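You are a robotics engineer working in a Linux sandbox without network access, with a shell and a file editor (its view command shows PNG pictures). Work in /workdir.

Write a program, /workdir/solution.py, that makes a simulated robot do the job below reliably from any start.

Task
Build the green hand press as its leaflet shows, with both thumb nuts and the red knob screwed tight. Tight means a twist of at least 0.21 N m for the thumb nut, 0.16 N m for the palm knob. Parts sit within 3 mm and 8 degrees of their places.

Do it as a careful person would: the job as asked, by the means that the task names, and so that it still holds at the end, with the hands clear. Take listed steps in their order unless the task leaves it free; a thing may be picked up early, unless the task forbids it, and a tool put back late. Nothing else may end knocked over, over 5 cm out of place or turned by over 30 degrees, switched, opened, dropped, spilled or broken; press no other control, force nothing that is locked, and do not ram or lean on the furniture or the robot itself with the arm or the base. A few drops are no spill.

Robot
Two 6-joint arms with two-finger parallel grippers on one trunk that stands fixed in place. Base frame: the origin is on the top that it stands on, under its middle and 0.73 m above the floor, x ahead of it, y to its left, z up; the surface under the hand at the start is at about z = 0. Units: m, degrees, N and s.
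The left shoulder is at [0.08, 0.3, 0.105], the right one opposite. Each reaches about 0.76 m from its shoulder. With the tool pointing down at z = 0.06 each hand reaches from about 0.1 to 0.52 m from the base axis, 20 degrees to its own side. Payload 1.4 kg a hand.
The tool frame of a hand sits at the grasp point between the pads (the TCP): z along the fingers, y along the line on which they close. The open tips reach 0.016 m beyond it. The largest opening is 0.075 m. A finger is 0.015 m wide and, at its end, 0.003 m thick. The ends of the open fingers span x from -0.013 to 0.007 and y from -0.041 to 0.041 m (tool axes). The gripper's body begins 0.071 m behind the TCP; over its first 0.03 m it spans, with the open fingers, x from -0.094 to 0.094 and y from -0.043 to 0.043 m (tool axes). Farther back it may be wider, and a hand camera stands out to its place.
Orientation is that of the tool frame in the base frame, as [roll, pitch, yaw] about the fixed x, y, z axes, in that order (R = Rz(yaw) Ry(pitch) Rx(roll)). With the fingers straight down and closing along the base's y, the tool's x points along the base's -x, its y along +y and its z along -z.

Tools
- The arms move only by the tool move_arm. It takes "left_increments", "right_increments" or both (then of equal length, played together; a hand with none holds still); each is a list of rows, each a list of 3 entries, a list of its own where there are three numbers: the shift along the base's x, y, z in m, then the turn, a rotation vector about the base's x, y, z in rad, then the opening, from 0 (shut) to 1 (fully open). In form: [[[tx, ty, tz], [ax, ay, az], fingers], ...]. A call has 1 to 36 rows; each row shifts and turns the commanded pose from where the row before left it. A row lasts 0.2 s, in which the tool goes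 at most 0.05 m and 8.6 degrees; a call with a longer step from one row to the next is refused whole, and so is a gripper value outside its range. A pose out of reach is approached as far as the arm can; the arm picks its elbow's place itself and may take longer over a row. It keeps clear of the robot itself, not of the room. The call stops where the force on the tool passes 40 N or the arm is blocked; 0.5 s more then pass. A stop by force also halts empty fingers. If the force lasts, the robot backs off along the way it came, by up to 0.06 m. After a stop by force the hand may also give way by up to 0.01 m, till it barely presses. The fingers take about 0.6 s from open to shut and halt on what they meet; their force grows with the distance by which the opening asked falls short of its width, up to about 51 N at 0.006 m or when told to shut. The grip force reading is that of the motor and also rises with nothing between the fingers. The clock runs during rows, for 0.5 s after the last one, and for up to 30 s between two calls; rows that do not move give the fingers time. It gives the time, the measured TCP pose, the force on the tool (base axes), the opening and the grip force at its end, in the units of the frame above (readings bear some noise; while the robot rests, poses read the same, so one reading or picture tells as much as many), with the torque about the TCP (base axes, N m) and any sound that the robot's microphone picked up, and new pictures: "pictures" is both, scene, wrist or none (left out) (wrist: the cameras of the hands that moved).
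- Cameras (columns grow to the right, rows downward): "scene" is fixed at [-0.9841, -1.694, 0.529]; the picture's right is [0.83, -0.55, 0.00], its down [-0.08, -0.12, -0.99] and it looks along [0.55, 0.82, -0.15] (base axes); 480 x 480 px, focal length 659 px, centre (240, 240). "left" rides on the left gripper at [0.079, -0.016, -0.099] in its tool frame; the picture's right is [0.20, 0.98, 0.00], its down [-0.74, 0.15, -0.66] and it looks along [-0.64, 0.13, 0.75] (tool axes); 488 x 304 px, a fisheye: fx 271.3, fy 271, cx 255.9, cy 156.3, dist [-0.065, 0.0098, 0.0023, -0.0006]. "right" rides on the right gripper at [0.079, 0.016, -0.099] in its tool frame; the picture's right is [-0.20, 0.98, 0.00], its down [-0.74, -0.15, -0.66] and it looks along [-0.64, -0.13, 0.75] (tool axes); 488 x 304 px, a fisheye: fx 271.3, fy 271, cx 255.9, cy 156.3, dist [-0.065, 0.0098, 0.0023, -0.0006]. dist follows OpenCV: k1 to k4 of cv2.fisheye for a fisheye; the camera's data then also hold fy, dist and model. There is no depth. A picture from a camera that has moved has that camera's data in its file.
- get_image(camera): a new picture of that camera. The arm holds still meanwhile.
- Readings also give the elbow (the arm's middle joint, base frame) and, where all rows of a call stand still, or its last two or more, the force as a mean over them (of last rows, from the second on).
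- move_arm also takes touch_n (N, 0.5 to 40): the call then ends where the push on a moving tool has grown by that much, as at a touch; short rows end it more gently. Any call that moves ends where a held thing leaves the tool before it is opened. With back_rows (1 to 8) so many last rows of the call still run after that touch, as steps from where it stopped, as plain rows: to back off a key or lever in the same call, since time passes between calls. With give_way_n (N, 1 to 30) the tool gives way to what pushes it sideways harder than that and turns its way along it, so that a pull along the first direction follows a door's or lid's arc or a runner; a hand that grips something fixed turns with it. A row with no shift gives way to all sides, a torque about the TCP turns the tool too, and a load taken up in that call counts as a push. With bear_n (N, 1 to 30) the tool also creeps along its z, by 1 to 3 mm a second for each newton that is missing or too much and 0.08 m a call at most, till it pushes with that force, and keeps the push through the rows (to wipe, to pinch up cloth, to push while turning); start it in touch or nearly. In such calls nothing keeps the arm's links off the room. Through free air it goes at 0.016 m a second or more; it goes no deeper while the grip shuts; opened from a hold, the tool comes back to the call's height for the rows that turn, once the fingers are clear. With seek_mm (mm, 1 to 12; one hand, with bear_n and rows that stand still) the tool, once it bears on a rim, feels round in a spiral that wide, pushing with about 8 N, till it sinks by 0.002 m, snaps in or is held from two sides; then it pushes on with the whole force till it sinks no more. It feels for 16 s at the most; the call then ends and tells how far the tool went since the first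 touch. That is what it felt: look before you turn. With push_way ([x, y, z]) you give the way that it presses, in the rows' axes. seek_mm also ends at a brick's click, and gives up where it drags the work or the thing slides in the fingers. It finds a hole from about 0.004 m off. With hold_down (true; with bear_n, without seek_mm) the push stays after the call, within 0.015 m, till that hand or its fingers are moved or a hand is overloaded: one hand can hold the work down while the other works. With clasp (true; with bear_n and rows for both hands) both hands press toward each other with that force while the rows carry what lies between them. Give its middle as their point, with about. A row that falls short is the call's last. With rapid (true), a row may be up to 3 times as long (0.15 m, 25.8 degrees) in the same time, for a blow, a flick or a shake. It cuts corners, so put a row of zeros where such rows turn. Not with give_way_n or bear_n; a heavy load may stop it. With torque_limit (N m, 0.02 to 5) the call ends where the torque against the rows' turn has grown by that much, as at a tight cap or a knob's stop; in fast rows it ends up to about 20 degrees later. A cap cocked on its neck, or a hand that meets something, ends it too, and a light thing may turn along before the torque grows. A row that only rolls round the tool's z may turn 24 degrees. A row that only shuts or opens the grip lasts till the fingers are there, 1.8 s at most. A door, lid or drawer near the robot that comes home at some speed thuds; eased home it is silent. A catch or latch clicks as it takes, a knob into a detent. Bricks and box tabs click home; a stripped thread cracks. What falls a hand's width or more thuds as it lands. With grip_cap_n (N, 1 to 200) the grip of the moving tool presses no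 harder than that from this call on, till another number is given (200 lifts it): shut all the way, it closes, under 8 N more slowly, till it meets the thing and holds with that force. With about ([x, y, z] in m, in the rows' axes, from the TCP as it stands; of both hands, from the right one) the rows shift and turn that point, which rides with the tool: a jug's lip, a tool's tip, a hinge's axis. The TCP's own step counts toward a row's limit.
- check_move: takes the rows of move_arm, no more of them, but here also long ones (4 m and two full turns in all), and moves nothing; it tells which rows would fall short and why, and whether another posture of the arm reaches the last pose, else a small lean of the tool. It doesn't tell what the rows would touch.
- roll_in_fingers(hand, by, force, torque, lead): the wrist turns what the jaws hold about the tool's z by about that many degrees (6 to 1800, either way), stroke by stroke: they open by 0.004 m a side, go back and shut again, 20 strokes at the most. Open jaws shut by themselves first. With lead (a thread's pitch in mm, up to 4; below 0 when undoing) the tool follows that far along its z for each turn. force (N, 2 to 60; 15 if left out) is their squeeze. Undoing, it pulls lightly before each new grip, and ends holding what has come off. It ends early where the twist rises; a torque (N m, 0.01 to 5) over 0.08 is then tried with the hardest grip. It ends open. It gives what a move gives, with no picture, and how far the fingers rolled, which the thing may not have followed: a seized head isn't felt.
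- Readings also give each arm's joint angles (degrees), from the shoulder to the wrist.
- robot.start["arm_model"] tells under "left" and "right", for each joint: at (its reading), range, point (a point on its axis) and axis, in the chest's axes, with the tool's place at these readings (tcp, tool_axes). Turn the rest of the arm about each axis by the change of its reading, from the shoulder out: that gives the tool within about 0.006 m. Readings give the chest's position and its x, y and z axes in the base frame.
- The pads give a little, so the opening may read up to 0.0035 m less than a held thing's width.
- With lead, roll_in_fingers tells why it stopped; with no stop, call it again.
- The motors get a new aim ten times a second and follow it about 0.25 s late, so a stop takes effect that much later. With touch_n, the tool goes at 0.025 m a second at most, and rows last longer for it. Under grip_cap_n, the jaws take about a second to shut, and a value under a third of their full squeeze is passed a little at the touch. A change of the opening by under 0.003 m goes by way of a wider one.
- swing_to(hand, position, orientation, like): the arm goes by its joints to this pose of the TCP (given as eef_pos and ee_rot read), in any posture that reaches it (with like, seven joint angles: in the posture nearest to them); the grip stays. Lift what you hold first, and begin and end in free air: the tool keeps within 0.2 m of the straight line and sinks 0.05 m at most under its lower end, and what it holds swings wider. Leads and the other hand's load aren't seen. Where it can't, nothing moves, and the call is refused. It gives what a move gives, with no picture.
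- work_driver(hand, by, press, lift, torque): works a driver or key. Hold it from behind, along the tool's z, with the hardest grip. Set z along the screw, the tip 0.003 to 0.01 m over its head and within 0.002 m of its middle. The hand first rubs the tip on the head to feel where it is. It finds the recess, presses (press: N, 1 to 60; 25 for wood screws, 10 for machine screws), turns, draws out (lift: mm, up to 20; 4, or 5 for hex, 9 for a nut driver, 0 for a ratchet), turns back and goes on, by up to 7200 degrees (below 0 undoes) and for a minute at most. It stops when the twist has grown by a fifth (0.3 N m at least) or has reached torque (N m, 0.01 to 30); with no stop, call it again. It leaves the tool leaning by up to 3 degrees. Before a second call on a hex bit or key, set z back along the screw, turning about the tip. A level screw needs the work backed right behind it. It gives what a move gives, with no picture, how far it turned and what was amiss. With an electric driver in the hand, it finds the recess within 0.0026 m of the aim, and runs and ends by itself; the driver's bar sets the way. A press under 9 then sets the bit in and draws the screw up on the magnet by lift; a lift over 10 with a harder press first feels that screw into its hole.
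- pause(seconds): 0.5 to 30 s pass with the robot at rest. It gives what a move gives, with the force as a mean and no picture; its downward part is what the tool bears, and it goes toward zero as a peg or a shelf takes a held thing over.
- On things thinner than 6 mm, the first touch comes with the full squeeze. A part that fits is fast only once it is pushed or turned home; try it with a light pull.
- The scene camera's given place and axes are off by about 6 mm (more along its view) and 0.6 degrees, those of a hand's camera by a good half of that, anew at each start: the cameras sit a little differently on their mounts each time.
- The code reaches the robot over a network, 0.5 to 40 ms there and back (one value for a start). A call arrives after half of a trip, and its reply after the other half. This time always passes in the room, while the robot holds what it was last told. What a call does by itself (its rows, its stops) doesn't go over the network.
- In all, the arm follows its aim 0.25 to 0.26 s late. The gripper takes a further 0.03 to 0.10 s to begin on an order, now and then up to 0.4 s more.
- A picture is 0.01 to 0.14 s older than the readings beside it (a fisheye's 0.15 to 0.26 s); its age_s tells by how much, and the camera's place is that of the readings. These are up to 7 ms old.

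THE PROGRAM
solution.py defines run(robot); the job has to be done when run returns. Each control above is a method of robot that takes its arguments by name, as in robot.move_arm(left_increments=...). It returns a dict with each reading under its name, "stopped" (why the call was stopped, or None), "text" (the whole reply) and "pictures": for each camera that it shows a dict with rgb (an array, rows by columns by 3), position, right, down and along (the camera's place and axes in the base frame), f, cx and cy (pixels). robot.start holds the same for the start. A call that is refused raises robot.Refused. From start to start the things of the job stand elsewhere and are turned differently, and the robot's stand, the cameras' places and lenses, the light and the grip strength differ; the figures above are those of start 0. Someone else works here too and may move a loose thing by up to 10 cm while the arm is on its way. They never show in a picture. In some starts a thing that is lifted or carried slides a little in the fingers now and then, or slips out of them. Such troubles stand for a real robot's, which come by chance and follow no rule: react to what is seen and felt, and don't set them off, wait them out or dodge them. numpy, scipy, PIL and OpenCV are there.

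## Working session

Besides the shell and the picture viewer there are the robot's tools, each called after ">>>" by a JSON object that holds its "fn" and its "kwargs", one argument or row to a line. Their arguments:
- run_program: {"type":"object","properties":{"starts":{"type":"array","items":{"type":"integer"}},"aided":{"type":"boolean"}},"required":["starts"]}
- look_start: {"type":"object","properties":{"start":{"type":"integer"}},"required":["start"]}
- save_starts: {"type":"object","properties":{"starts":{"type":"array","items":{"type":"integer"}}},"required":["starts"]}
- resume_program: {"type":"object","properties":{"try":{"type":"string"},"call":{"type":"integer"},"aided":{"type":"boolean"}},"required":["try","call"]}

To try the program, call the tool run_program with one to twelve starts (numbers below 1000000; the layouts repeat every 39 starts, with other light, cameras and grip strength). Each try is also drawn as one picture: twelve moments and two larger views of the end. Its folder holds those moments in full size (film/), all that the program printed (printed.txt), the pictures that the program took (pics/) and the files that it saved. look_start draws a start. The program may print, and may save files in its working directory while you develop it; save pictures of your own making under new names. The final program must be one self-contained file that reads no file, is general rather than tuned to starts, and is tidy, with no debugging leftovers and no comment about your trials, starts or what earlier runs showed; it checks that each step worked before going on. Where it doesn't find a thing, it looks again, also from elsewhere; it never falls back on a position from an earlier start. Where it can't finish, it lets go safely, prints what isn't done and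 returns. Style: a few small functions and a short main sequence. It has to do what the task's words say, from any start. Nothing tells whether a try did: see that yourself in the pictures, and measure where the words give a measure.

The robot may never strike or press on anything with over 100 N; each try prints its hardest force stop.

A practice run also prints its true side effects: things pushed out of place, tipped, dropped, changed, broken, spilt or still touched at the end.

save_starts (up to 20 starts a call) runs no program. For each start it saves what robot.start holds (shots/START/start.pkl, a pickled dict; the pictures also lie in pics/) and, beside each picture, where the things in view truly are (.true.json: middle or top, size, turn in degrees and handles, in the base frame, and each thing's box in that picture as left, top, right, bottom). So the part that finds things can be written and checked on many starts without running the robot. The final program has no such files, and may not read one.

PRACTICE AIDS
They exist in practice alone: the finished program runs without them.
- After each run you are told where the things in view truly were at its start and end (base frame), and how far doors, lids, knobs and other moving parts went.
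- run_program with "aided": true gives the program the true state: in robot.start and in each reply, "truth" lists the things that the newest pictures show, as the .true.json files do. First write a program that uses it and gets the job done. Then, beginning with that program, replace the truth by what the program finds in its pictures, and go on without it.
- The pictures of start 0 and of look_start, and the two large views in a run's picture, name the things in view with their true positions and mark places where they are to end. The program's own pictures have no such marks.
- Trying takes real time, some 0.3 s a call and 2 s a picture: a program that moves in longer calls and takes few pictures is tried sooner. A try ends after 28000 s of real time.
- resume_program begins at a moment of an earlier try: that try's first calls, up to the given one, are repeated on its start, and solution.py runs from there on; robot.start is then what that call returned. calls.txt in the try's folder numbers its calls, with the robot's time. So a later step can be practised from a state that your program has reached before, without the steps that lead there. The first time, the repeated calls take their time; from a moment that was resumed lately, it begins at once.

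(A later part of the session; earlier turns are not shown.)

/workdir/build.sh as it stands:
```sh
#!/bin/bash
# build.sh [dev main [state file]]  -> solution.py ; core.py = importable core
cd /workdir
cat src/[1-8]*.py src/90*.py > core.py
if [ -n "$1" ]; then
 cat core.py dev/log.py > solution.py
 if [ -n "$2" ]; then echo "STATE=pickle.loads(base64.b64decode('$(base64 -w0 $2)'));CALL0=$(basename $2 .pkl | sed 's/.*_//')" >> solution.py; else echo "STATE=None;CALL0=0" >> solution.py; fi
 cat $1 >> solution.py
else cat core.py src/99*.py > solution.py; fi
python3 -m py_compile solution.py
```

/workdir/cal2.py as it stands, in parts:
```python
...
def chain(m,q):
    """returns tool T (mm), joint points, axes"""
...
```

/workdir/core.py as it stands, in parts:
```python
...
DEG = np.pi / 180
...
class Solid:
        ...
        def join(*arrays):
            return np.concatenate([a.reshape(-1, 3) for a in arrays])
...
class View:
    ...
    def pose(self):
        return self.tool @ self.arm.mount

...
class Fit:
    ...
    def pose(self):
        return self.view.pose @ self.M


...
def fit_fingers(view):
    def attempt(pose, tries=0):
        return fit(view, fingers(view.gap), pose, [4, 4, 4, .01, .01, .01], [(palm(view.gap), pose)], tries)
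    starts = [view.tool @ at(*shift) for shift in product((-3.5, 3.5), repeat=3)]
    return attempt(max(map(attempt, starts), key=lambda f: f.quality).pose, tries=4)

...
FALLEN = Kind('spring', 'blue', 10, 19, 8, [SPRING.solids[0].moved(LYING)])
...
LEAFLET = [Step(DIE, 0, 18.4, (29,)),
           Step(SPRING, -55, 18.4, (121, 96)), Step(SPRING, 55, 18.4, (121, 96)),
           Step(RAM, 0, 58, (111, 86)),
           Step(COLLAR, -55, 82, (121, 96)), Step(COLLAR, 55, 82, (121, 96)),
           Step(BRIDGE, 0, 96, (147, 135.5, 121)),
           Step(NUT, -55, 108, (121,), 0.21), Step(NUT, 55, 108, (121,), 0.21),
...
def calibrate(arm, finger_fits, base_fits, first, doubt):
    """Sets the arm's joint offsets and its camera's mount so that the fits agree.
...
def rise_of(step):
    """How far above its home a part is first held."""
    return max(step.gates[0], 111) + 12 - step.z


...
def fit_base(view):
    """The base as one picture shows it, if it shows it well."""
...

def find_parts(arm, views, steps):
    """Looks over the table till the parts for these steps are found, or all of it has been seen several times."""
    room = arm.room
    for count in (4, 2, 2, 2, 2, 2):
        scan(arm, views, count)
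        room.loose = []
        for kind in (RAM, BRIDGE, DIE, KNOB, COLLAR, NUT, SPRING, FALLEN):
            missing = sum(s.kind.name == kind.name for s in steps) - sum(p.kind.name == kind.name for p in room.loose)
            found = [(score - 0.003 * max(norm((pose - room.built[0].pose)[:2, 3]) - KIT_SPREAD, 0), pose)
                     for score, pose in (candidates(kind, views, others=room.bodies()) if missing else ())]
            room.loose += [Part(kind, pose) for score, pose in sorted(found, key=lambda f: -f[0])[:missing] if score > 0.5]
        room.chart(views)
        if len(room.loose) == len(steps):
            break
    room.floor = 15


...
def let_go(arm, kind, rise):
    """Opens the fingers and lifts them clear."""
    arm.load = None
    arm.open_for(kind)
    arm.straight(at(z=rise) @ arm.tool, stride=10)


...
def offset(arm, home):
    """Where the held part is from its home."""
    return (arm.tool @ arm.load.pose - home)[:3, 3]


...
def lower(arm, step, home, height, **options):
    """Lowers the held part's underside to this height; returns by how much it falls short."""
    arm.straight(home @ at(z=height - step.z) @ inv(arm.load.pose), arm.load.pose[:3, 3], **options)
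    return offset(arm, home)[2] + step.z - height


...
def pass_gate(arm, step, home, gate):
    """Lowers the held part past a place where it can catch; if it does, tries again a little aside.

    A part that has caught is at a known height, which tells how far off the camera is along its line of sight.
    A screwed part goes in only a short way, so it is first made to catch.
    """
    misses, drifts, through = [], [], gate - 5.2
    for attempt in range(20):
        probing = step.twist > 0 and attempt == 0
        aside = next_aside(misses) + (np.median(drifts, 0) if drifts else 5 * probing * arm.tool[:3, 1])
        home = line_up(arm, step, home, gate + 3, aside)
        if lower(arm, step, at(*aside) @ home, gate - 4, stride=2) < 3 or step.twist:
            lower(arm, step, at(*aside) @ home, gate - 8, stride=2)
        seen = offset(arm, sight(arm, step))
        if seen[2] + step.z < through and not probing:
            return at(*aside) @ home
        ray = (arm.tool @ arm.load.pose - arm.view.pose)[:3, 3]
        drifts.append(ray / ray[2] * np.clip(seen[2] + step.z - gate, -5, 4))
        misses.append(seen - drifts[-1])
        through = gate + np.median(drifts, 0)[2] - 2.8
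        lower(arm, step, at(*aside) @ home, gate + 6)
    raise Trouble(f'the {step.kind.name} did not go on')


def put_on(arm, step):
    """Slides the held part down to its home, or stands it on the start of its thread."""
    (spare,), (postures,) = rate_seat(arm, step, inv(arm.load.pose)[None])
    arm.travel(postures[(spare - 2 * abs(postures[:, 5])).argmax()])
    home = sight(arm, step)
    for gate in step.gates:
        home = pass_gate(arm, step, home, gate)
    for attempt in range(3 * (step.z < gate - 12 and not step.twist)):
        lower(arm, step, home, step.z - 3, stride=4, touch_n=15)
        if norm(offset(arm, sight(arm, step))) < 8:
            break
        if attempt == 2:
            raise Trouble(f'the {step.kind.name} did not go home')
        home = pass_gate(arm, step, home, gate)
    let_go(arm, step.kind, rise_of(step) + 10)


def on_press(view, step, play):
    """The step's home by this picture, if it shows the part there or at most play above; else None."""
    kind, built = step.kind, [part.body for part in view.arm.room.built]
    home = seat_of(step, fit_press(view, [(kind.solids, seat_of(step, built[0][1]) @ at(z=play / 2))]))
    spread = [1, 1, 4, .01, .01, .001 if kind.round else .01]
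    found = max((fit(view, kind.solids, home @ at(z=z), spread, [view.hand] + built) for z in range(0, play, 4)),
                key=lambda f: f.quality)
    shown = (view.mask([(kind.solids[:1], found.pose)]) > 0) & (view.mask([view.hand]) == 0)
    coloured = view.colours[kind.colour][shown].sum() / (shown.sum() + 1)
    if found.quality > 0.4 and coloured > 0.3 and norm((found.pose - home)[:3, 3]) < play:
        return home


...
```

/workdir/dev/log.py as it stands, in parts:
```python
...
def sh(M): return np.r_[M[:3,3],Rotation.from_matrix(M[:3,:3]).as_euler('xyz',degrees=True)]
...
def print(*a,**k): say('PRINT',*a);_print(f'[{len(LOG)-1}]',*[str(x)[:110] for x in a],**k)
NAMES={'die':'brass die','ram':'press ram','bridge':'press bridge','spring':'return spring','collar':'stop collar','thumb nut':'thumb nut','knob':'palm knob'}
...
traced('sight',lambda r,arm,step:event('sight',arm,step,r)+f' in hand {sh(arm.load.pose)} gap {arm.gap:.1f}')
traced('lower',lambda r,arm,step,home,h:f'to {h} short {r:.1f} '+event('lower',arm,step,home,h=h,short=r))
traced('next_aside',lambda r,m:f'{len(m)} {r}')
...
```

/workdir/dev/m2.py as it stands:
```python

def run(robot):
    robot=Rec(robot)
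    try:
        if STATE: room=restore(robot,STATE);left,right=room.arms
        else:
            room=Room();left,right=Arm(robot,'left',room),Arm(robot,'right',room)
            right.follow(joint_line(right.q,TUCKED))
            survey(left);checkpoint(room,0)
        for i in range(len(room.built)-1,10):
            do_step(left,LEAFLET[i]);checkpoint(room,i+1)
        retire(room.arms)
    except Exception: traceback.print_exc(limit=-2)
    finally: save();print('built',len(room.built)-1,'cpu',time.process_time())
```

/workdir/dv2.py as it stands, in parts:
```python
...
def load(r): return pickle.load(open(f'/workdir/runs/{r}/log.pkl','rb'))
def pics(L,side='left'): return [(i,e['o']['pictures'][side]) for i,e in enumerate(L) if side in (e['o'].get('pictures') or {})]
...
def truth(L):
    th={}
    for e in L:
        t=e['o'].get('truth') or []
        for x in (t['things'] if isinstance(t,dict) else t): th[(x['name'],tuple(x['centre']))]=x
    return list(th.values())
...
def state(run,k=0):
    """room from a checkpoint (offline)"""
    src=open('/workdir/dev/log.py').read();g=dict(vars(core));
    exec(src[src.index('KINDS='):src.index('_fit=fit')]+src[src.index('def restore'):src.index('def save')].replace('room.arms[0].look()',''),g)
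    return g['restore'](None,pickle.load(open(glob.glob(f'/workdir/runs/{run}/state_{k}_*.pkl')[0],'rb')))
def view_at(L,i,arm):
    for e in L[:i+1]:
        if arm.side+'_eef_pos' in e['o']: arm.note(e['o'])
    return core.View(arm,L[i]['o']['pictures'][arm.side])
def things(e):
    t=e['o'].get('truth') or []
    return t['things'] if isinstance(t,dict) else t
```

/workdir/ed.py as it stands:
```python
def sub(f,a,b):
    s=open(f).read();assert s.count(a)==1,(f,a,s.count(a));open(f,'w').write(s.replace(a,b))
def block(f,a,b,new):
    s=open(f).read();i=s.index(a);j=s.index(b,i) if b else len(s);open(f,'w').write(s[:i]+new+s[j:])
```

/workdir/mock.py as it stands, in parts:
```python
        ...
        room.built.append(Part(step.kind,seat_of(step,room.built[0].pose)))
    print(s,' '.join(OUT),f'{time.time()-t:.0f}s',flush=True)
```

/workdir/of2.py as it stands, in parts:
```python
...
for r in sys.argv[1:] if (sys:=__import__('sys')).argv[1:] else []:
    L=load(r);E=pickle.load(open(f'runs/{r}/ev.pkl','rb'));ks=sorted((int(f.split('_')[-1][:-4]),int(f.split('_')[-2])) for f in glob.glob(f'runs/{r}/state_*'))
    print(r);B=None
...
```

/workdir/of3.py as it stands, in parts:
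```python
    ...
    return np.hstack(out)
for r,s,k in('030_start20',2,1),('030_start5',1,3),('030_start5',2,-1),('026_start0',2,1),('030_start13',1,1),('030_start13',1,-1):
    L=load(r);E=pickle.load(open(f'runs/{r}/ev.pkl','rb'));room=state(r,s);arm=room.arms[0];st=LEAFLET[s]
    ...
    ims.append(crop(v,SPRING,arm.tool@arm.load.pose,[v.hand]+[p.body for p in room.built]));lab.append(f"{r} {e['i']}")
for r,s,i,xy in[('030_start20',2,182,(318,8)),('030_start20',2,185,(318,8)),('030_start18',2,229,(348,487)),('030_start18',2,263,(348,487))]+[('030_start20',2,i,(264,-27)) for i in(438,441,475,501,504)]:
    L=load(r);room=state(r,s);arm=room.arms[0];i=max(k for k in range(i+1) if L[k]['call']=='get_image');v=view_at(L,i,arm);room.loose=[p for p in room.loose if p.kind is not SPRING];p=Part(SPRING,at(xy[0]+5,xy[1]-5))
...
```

View /workdir/tmp/a.png

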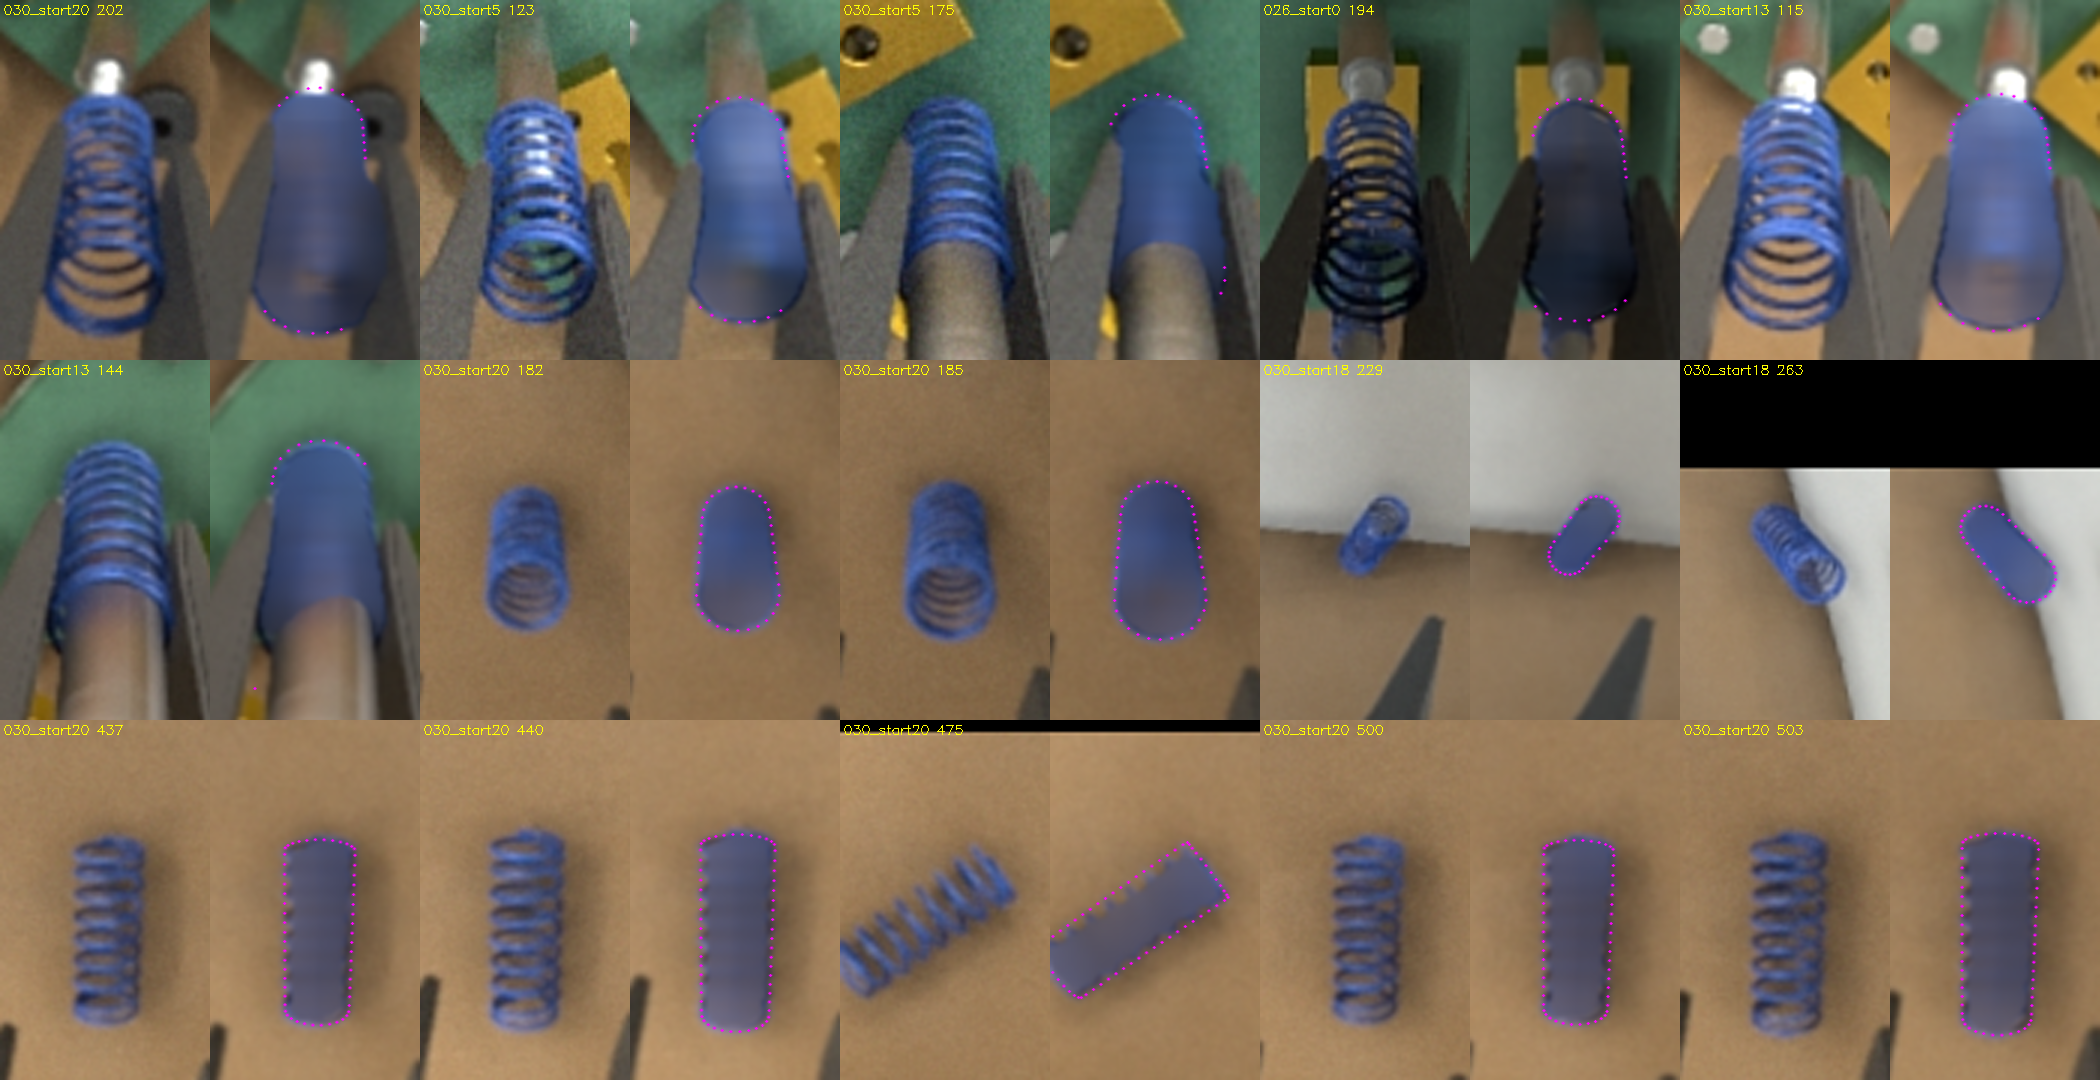

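```bash
cd /workdir && export OMP_NUM_THREADS=1 && cat > /tmp/e.py <<'EOF'
import sys;sys.path.insert(0,'/workdir')
from ed import *
f='src/85_fit.py'
block(f,"    for attempt in range(3 * (step.z","def on_press",'''    for _ in range(3 * (gate > step.z + 12 and not step.twist)):
        reached = lower(arm, step, home, step.z - 3, stride=4, touch_n=15)
        if reached < step.z + 7:
            break
        home = pass_gate(arm, step, home, reached)
    let_go(arm, step.kind, rise_of(step) + 10)


''')
sub(f,"returns by how much it falls short.","returns the height that it reaches.")
sub(f,"    return offset(arm, home)[2] + step.z - height\n","    return offset(arm, home)[2] + step.z\n")
sub(f,"gate - 4, stride=2) < 3 or","gate - 4, stride=2) < gate - 1 or")
sub('dev/log.py',"f'to {h} short {r:.1f} '","f'to {h:.0f} '")
EOF
python3 /tmp/e.py; ./build.sh dev/m2.py; cat > of4.py <<'EOF'
from dv2 import *
from core import *
import core,time
L=load('030_start5');room=state('030_start5',3);arm=room.arms[1]
V=[view_at(L,i,arm) for i,p in pics(L,'right') if i>0];ff=[fit_fingers(v) for v in V[:3]];print([round(f.quality,2) for f in ff]);arm.mount=inv(max(ff,key=lambda f:f.quality).M);bf=[]
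for v in V[3:]:
    f=fit_base(v);bf+=f;print([(round(x.quality,2),sh(inv(room.built[0].pose)@x.pose)) for x in f])
    if bf: calibrate(arm,ff,bf,room.built[0].pose,.1)
print((arm.as_read.home-arm.chain.home)/DEG,np.array([sh(inv(room.built[0].pose)@f.pose) for f in bf]))
for r in '030_start5','030_start13','030_start20','030_start18':
    L=load(r);ks=sorted((int(f.split('_')[-1][:-4]),int(f.split('_')[-2])) for f in glob.glob(f'runs/{r}/state_*'));txt=open(f'runs/{r}/dev.txt').read().split('\n');last=0
    for l in txt:
        if ' on_press' in l: last=int(l[1:l.index(']')])
        if 'find_parts' in l and last:
            n=int(l[1:l.index(']')]);k=max(k for c,k in ks if c<=n);room=state(r,k);arm=room.arms[0]
            V=[view_at(L,i,arm) for i,p in pics(L) if last<i<=n];core.scan=lambda *a:0;t=time.time();find_parts(arm,V,LEAFLET[k:]);T=things([e for e in L[:n+1] if things(e)][-1]);T=truth(L[last:n+1])
            print(r,n,len(V),len(LEAFLET[k:])-len(room.loose),'missing',' '.join(f"{'FALLEN' if p.kind is FALLEN else p.kind.name[-4:]}{min([norm(np.array(x['centre'][:2])*1000-p.pose[:2,3]) for x in T if x['name']==NAMES[p.kind.name]]+[999]):.0f}" for p in room.loose),f'{time.time()-t:.0f}s')
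EOF
python3 of4.py
```

```text
[np.float64(0.83), np.float64(0.78), np.float64(0.77)]
[]
[(np.float64(0.73), array([15.67,  6.59, 13.73, -1.14, -0.77,  3.01]))]
[(np.float64(0.72), array([ 2.39, -4.32,  3.1 , -0.67, -0.47, -0.4 ]))]
[(np.float64(0.73), array([ 1.75,  4.79, -6.38,  1.13,  0.62,  0.08]))]
[(np.float64(0.71), array([-3.92, -1.04, -1.47,  0.21,  0.31,  0.02]))]
[(np.float64(0.69), array([ 0.54, -0.24, -3.61,  0.31, -0.02, -0.24]))]
[(np.float64(0.69), array([ 0.43,  1.35, -1.21, -0.16,  0.12,  0.48]))]
[ 0.28 -1.27  0.04  3.76 -0.13 -4.61] [[-1.48  1.08  3.45  0.35 -0.3   0.43]
 [ 0.44 -1.57  4.87  0.   -0.62 -0.07]
 [ 1.24  0.39 -1.46  0.4  -0.11 -0.01]
 [-3.69 -0.78  1.84  0.18  0.1   0.01]
 [ 0.02 -0.63 -0.91  0.26 -0.08 -0.2 ]
 [ 0.28  0.94 -0.56 -0.13  0.08  0.38]]
030_start5 203 4 0 missing ram2 idge3 knob2 llar2 llar2  nut2  nut1 2s
030_start5 234 4 0 missing ram2 idge3 knob2 llar1 llar0  nut4  nut4 2s
030_start5 261 4 0 missing ram4 idge2 knob2 llar3 llar2  nut6  nut2 2s
030_start5 292 4 1 missing idge3 knob4 llar1 llar3  nut4  nut1 13s
030_start5 368 8 0 missing ram1 idge3 knob2 llar2 llar2  nut2  nut2 3s
030_start5 396 4 0 missing ram1 idge3 knob2 llar2 llar2  nut2  nut2 2s
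030_start5 422 4 0 missing ram2 idge3 knob4 llar2 llar2  nut2  nut1 2s
030_start13 316 8 0 missing idge1 knob1 llar2 llar1  nut2  nut3 2s
030_start13 390 4 0 missing idge2 knob1 llar1  nut3  nut4 2s
030_start13 421 4 0 missing idge2 knob4 llar2  nut3  nut6 2s
030_start13 462 6 0 missing idge2 knob1 llar1  nut3  nut6 2s
030_start13 498 6 0 missing idge4 knob3 llar5  nut2  nut0 2s
030_start13 528 4 0 missing idge1 knob3 llar2  nut2  nut3 2s
030_start13 557 4 1 missing idge2 knob4 llar3  nut3 9s
030_start13 873 4 0 missing knob4  nut3 1s
030_start20 288 14 0 missing ram2 idge2 knob1 llar4 llar5  nut3  nut3 FALLEN4 5s
030_start20 345 14 0 missing ram2 idge2 knob1 llar5 llar4  nut3  nut3 FALLEN4 5s
030_start20 405 14 0 missing ram2 idge4 knob4 llar4 llar5  nut3  nut3 FALLEN4 5s
030_start20 430 4 0 missing ram2 idge2 knob2 llar4 llar5  nut3  nut3 ring12 3s
030_start20 471 4 0 missing ram2 idge4 knob2 llar4 llar5  nut0  nut3 ring19 3s
030_start20 496 4 0 missing ram2 idge2 knob2 llar4 llar5  nut3  nut3 ring8 3s
030_start18 225 10 0 missing ram1 idge1 knob4 llar2 llar3  nut3  nut4 ring4 5s
030_start18 259 6 0 missing ram2 idge3 knob4 llar2 llar1  nut4  nut3 ring1 3s
030_start18 295 6 0 missing ram3 idge1 knob2 llar3 llar1  nut1  nut3 ring4 3s
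030_start18 340 8 0 missing ram1 idge1 knob3 llar2 llar4  nut1  nut1 ring4 4s
030_start18 380 6 0 missing ram3 idge1 knob2 llar1 llar3  nut1  nut2 ring2 3s
030_start18 410 4 0 missing ram2 idge2 knob3 llar1 llar1  nut1  nut3 ring4 3s
030_start18 445 4 0 missing ram3 idge3 knob4 llar2 llar3  nut4  nut1 ring3 3s
```

```bash
cd /workdir; ls; wc -l src/*.py dev/*.py; cat build.sh
```

```text
__pycache__
a.py
am1.py
build.sh
cal1.py
cal2.py
cal3.py
cal4.py
cal5.py
cm1.py
cm2.py
col.py
core.py
cv1.py
det1.py
det2.py
det3.py
det4.py
dev
dev_head.py
dv.py
dv2.py
ed.py
ef.py
ev1.py
far.py
fb2.py
fb3.py
fing2.py
fingers.py
fitbase.py
fl1.py
fl2.py
fl3.py
fl4.py
fl5.py
kin.py
lag.py
lag2.py
lay.py
lg.sh
mk1.py
mk2.py
mk3.py
mk4.py
mock.py
mont.py
of1.py
of2.py
of3.py
of4.py
old
parts.py
pics
runs
shots
show.py
solution.py
src
st1.py
start0
surv0.py
t1.py
t2.py
t3.py
t4.py
t5.py
t6.py
t7.py
tmp
tr.py
tri.py
v1.py
  139 src/10_geom.py
  100 src/20_kin.py
  190 src/30_view.py
  183 src/40_parts.py
   52 src/45_room.py
  179 src/50_arm.py
   78 src/60_plan.py
  105 src/70_look.py
  139 src/80_work.py
  180 src/85_fit.py
   61 src/90_main.py
   16 src/99_run.py
   17 dev/cm.py
   96 dev/log.py
   13 dev/m1.py
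   14 dev/m2.py
   43 dev/s1.py
   43 dev/s2.py
   19 dev/s3.py
   15 dev/sid.py
   11 dev/survey.py
   18 dev/w1.py
 1711 total
#!/bin/bash
# build.sh [dev main [state file]]  -> solution.py ; core.py = importable core
cd /workdir
cat src/[1-8]*.py src/90*.py > core.py
if [ -n "$1" ]; then
 cat core.py dev/log.py > solution.py
 if [ -n "$2" ]; then echo "STATE=pickle.loads(base64.b64decode('$(base64 -w0 $2)'));CALL0=$(basename $2 .pkl | sed 's/.*_//')" >> solution.py; else echo "STATE=None;CALL0=0" >> solution.py; fi
 cat $1 >> solution.py
else cat core.py src/99*.py > solution.py; fi
python3 -m py_compile solution.py
```

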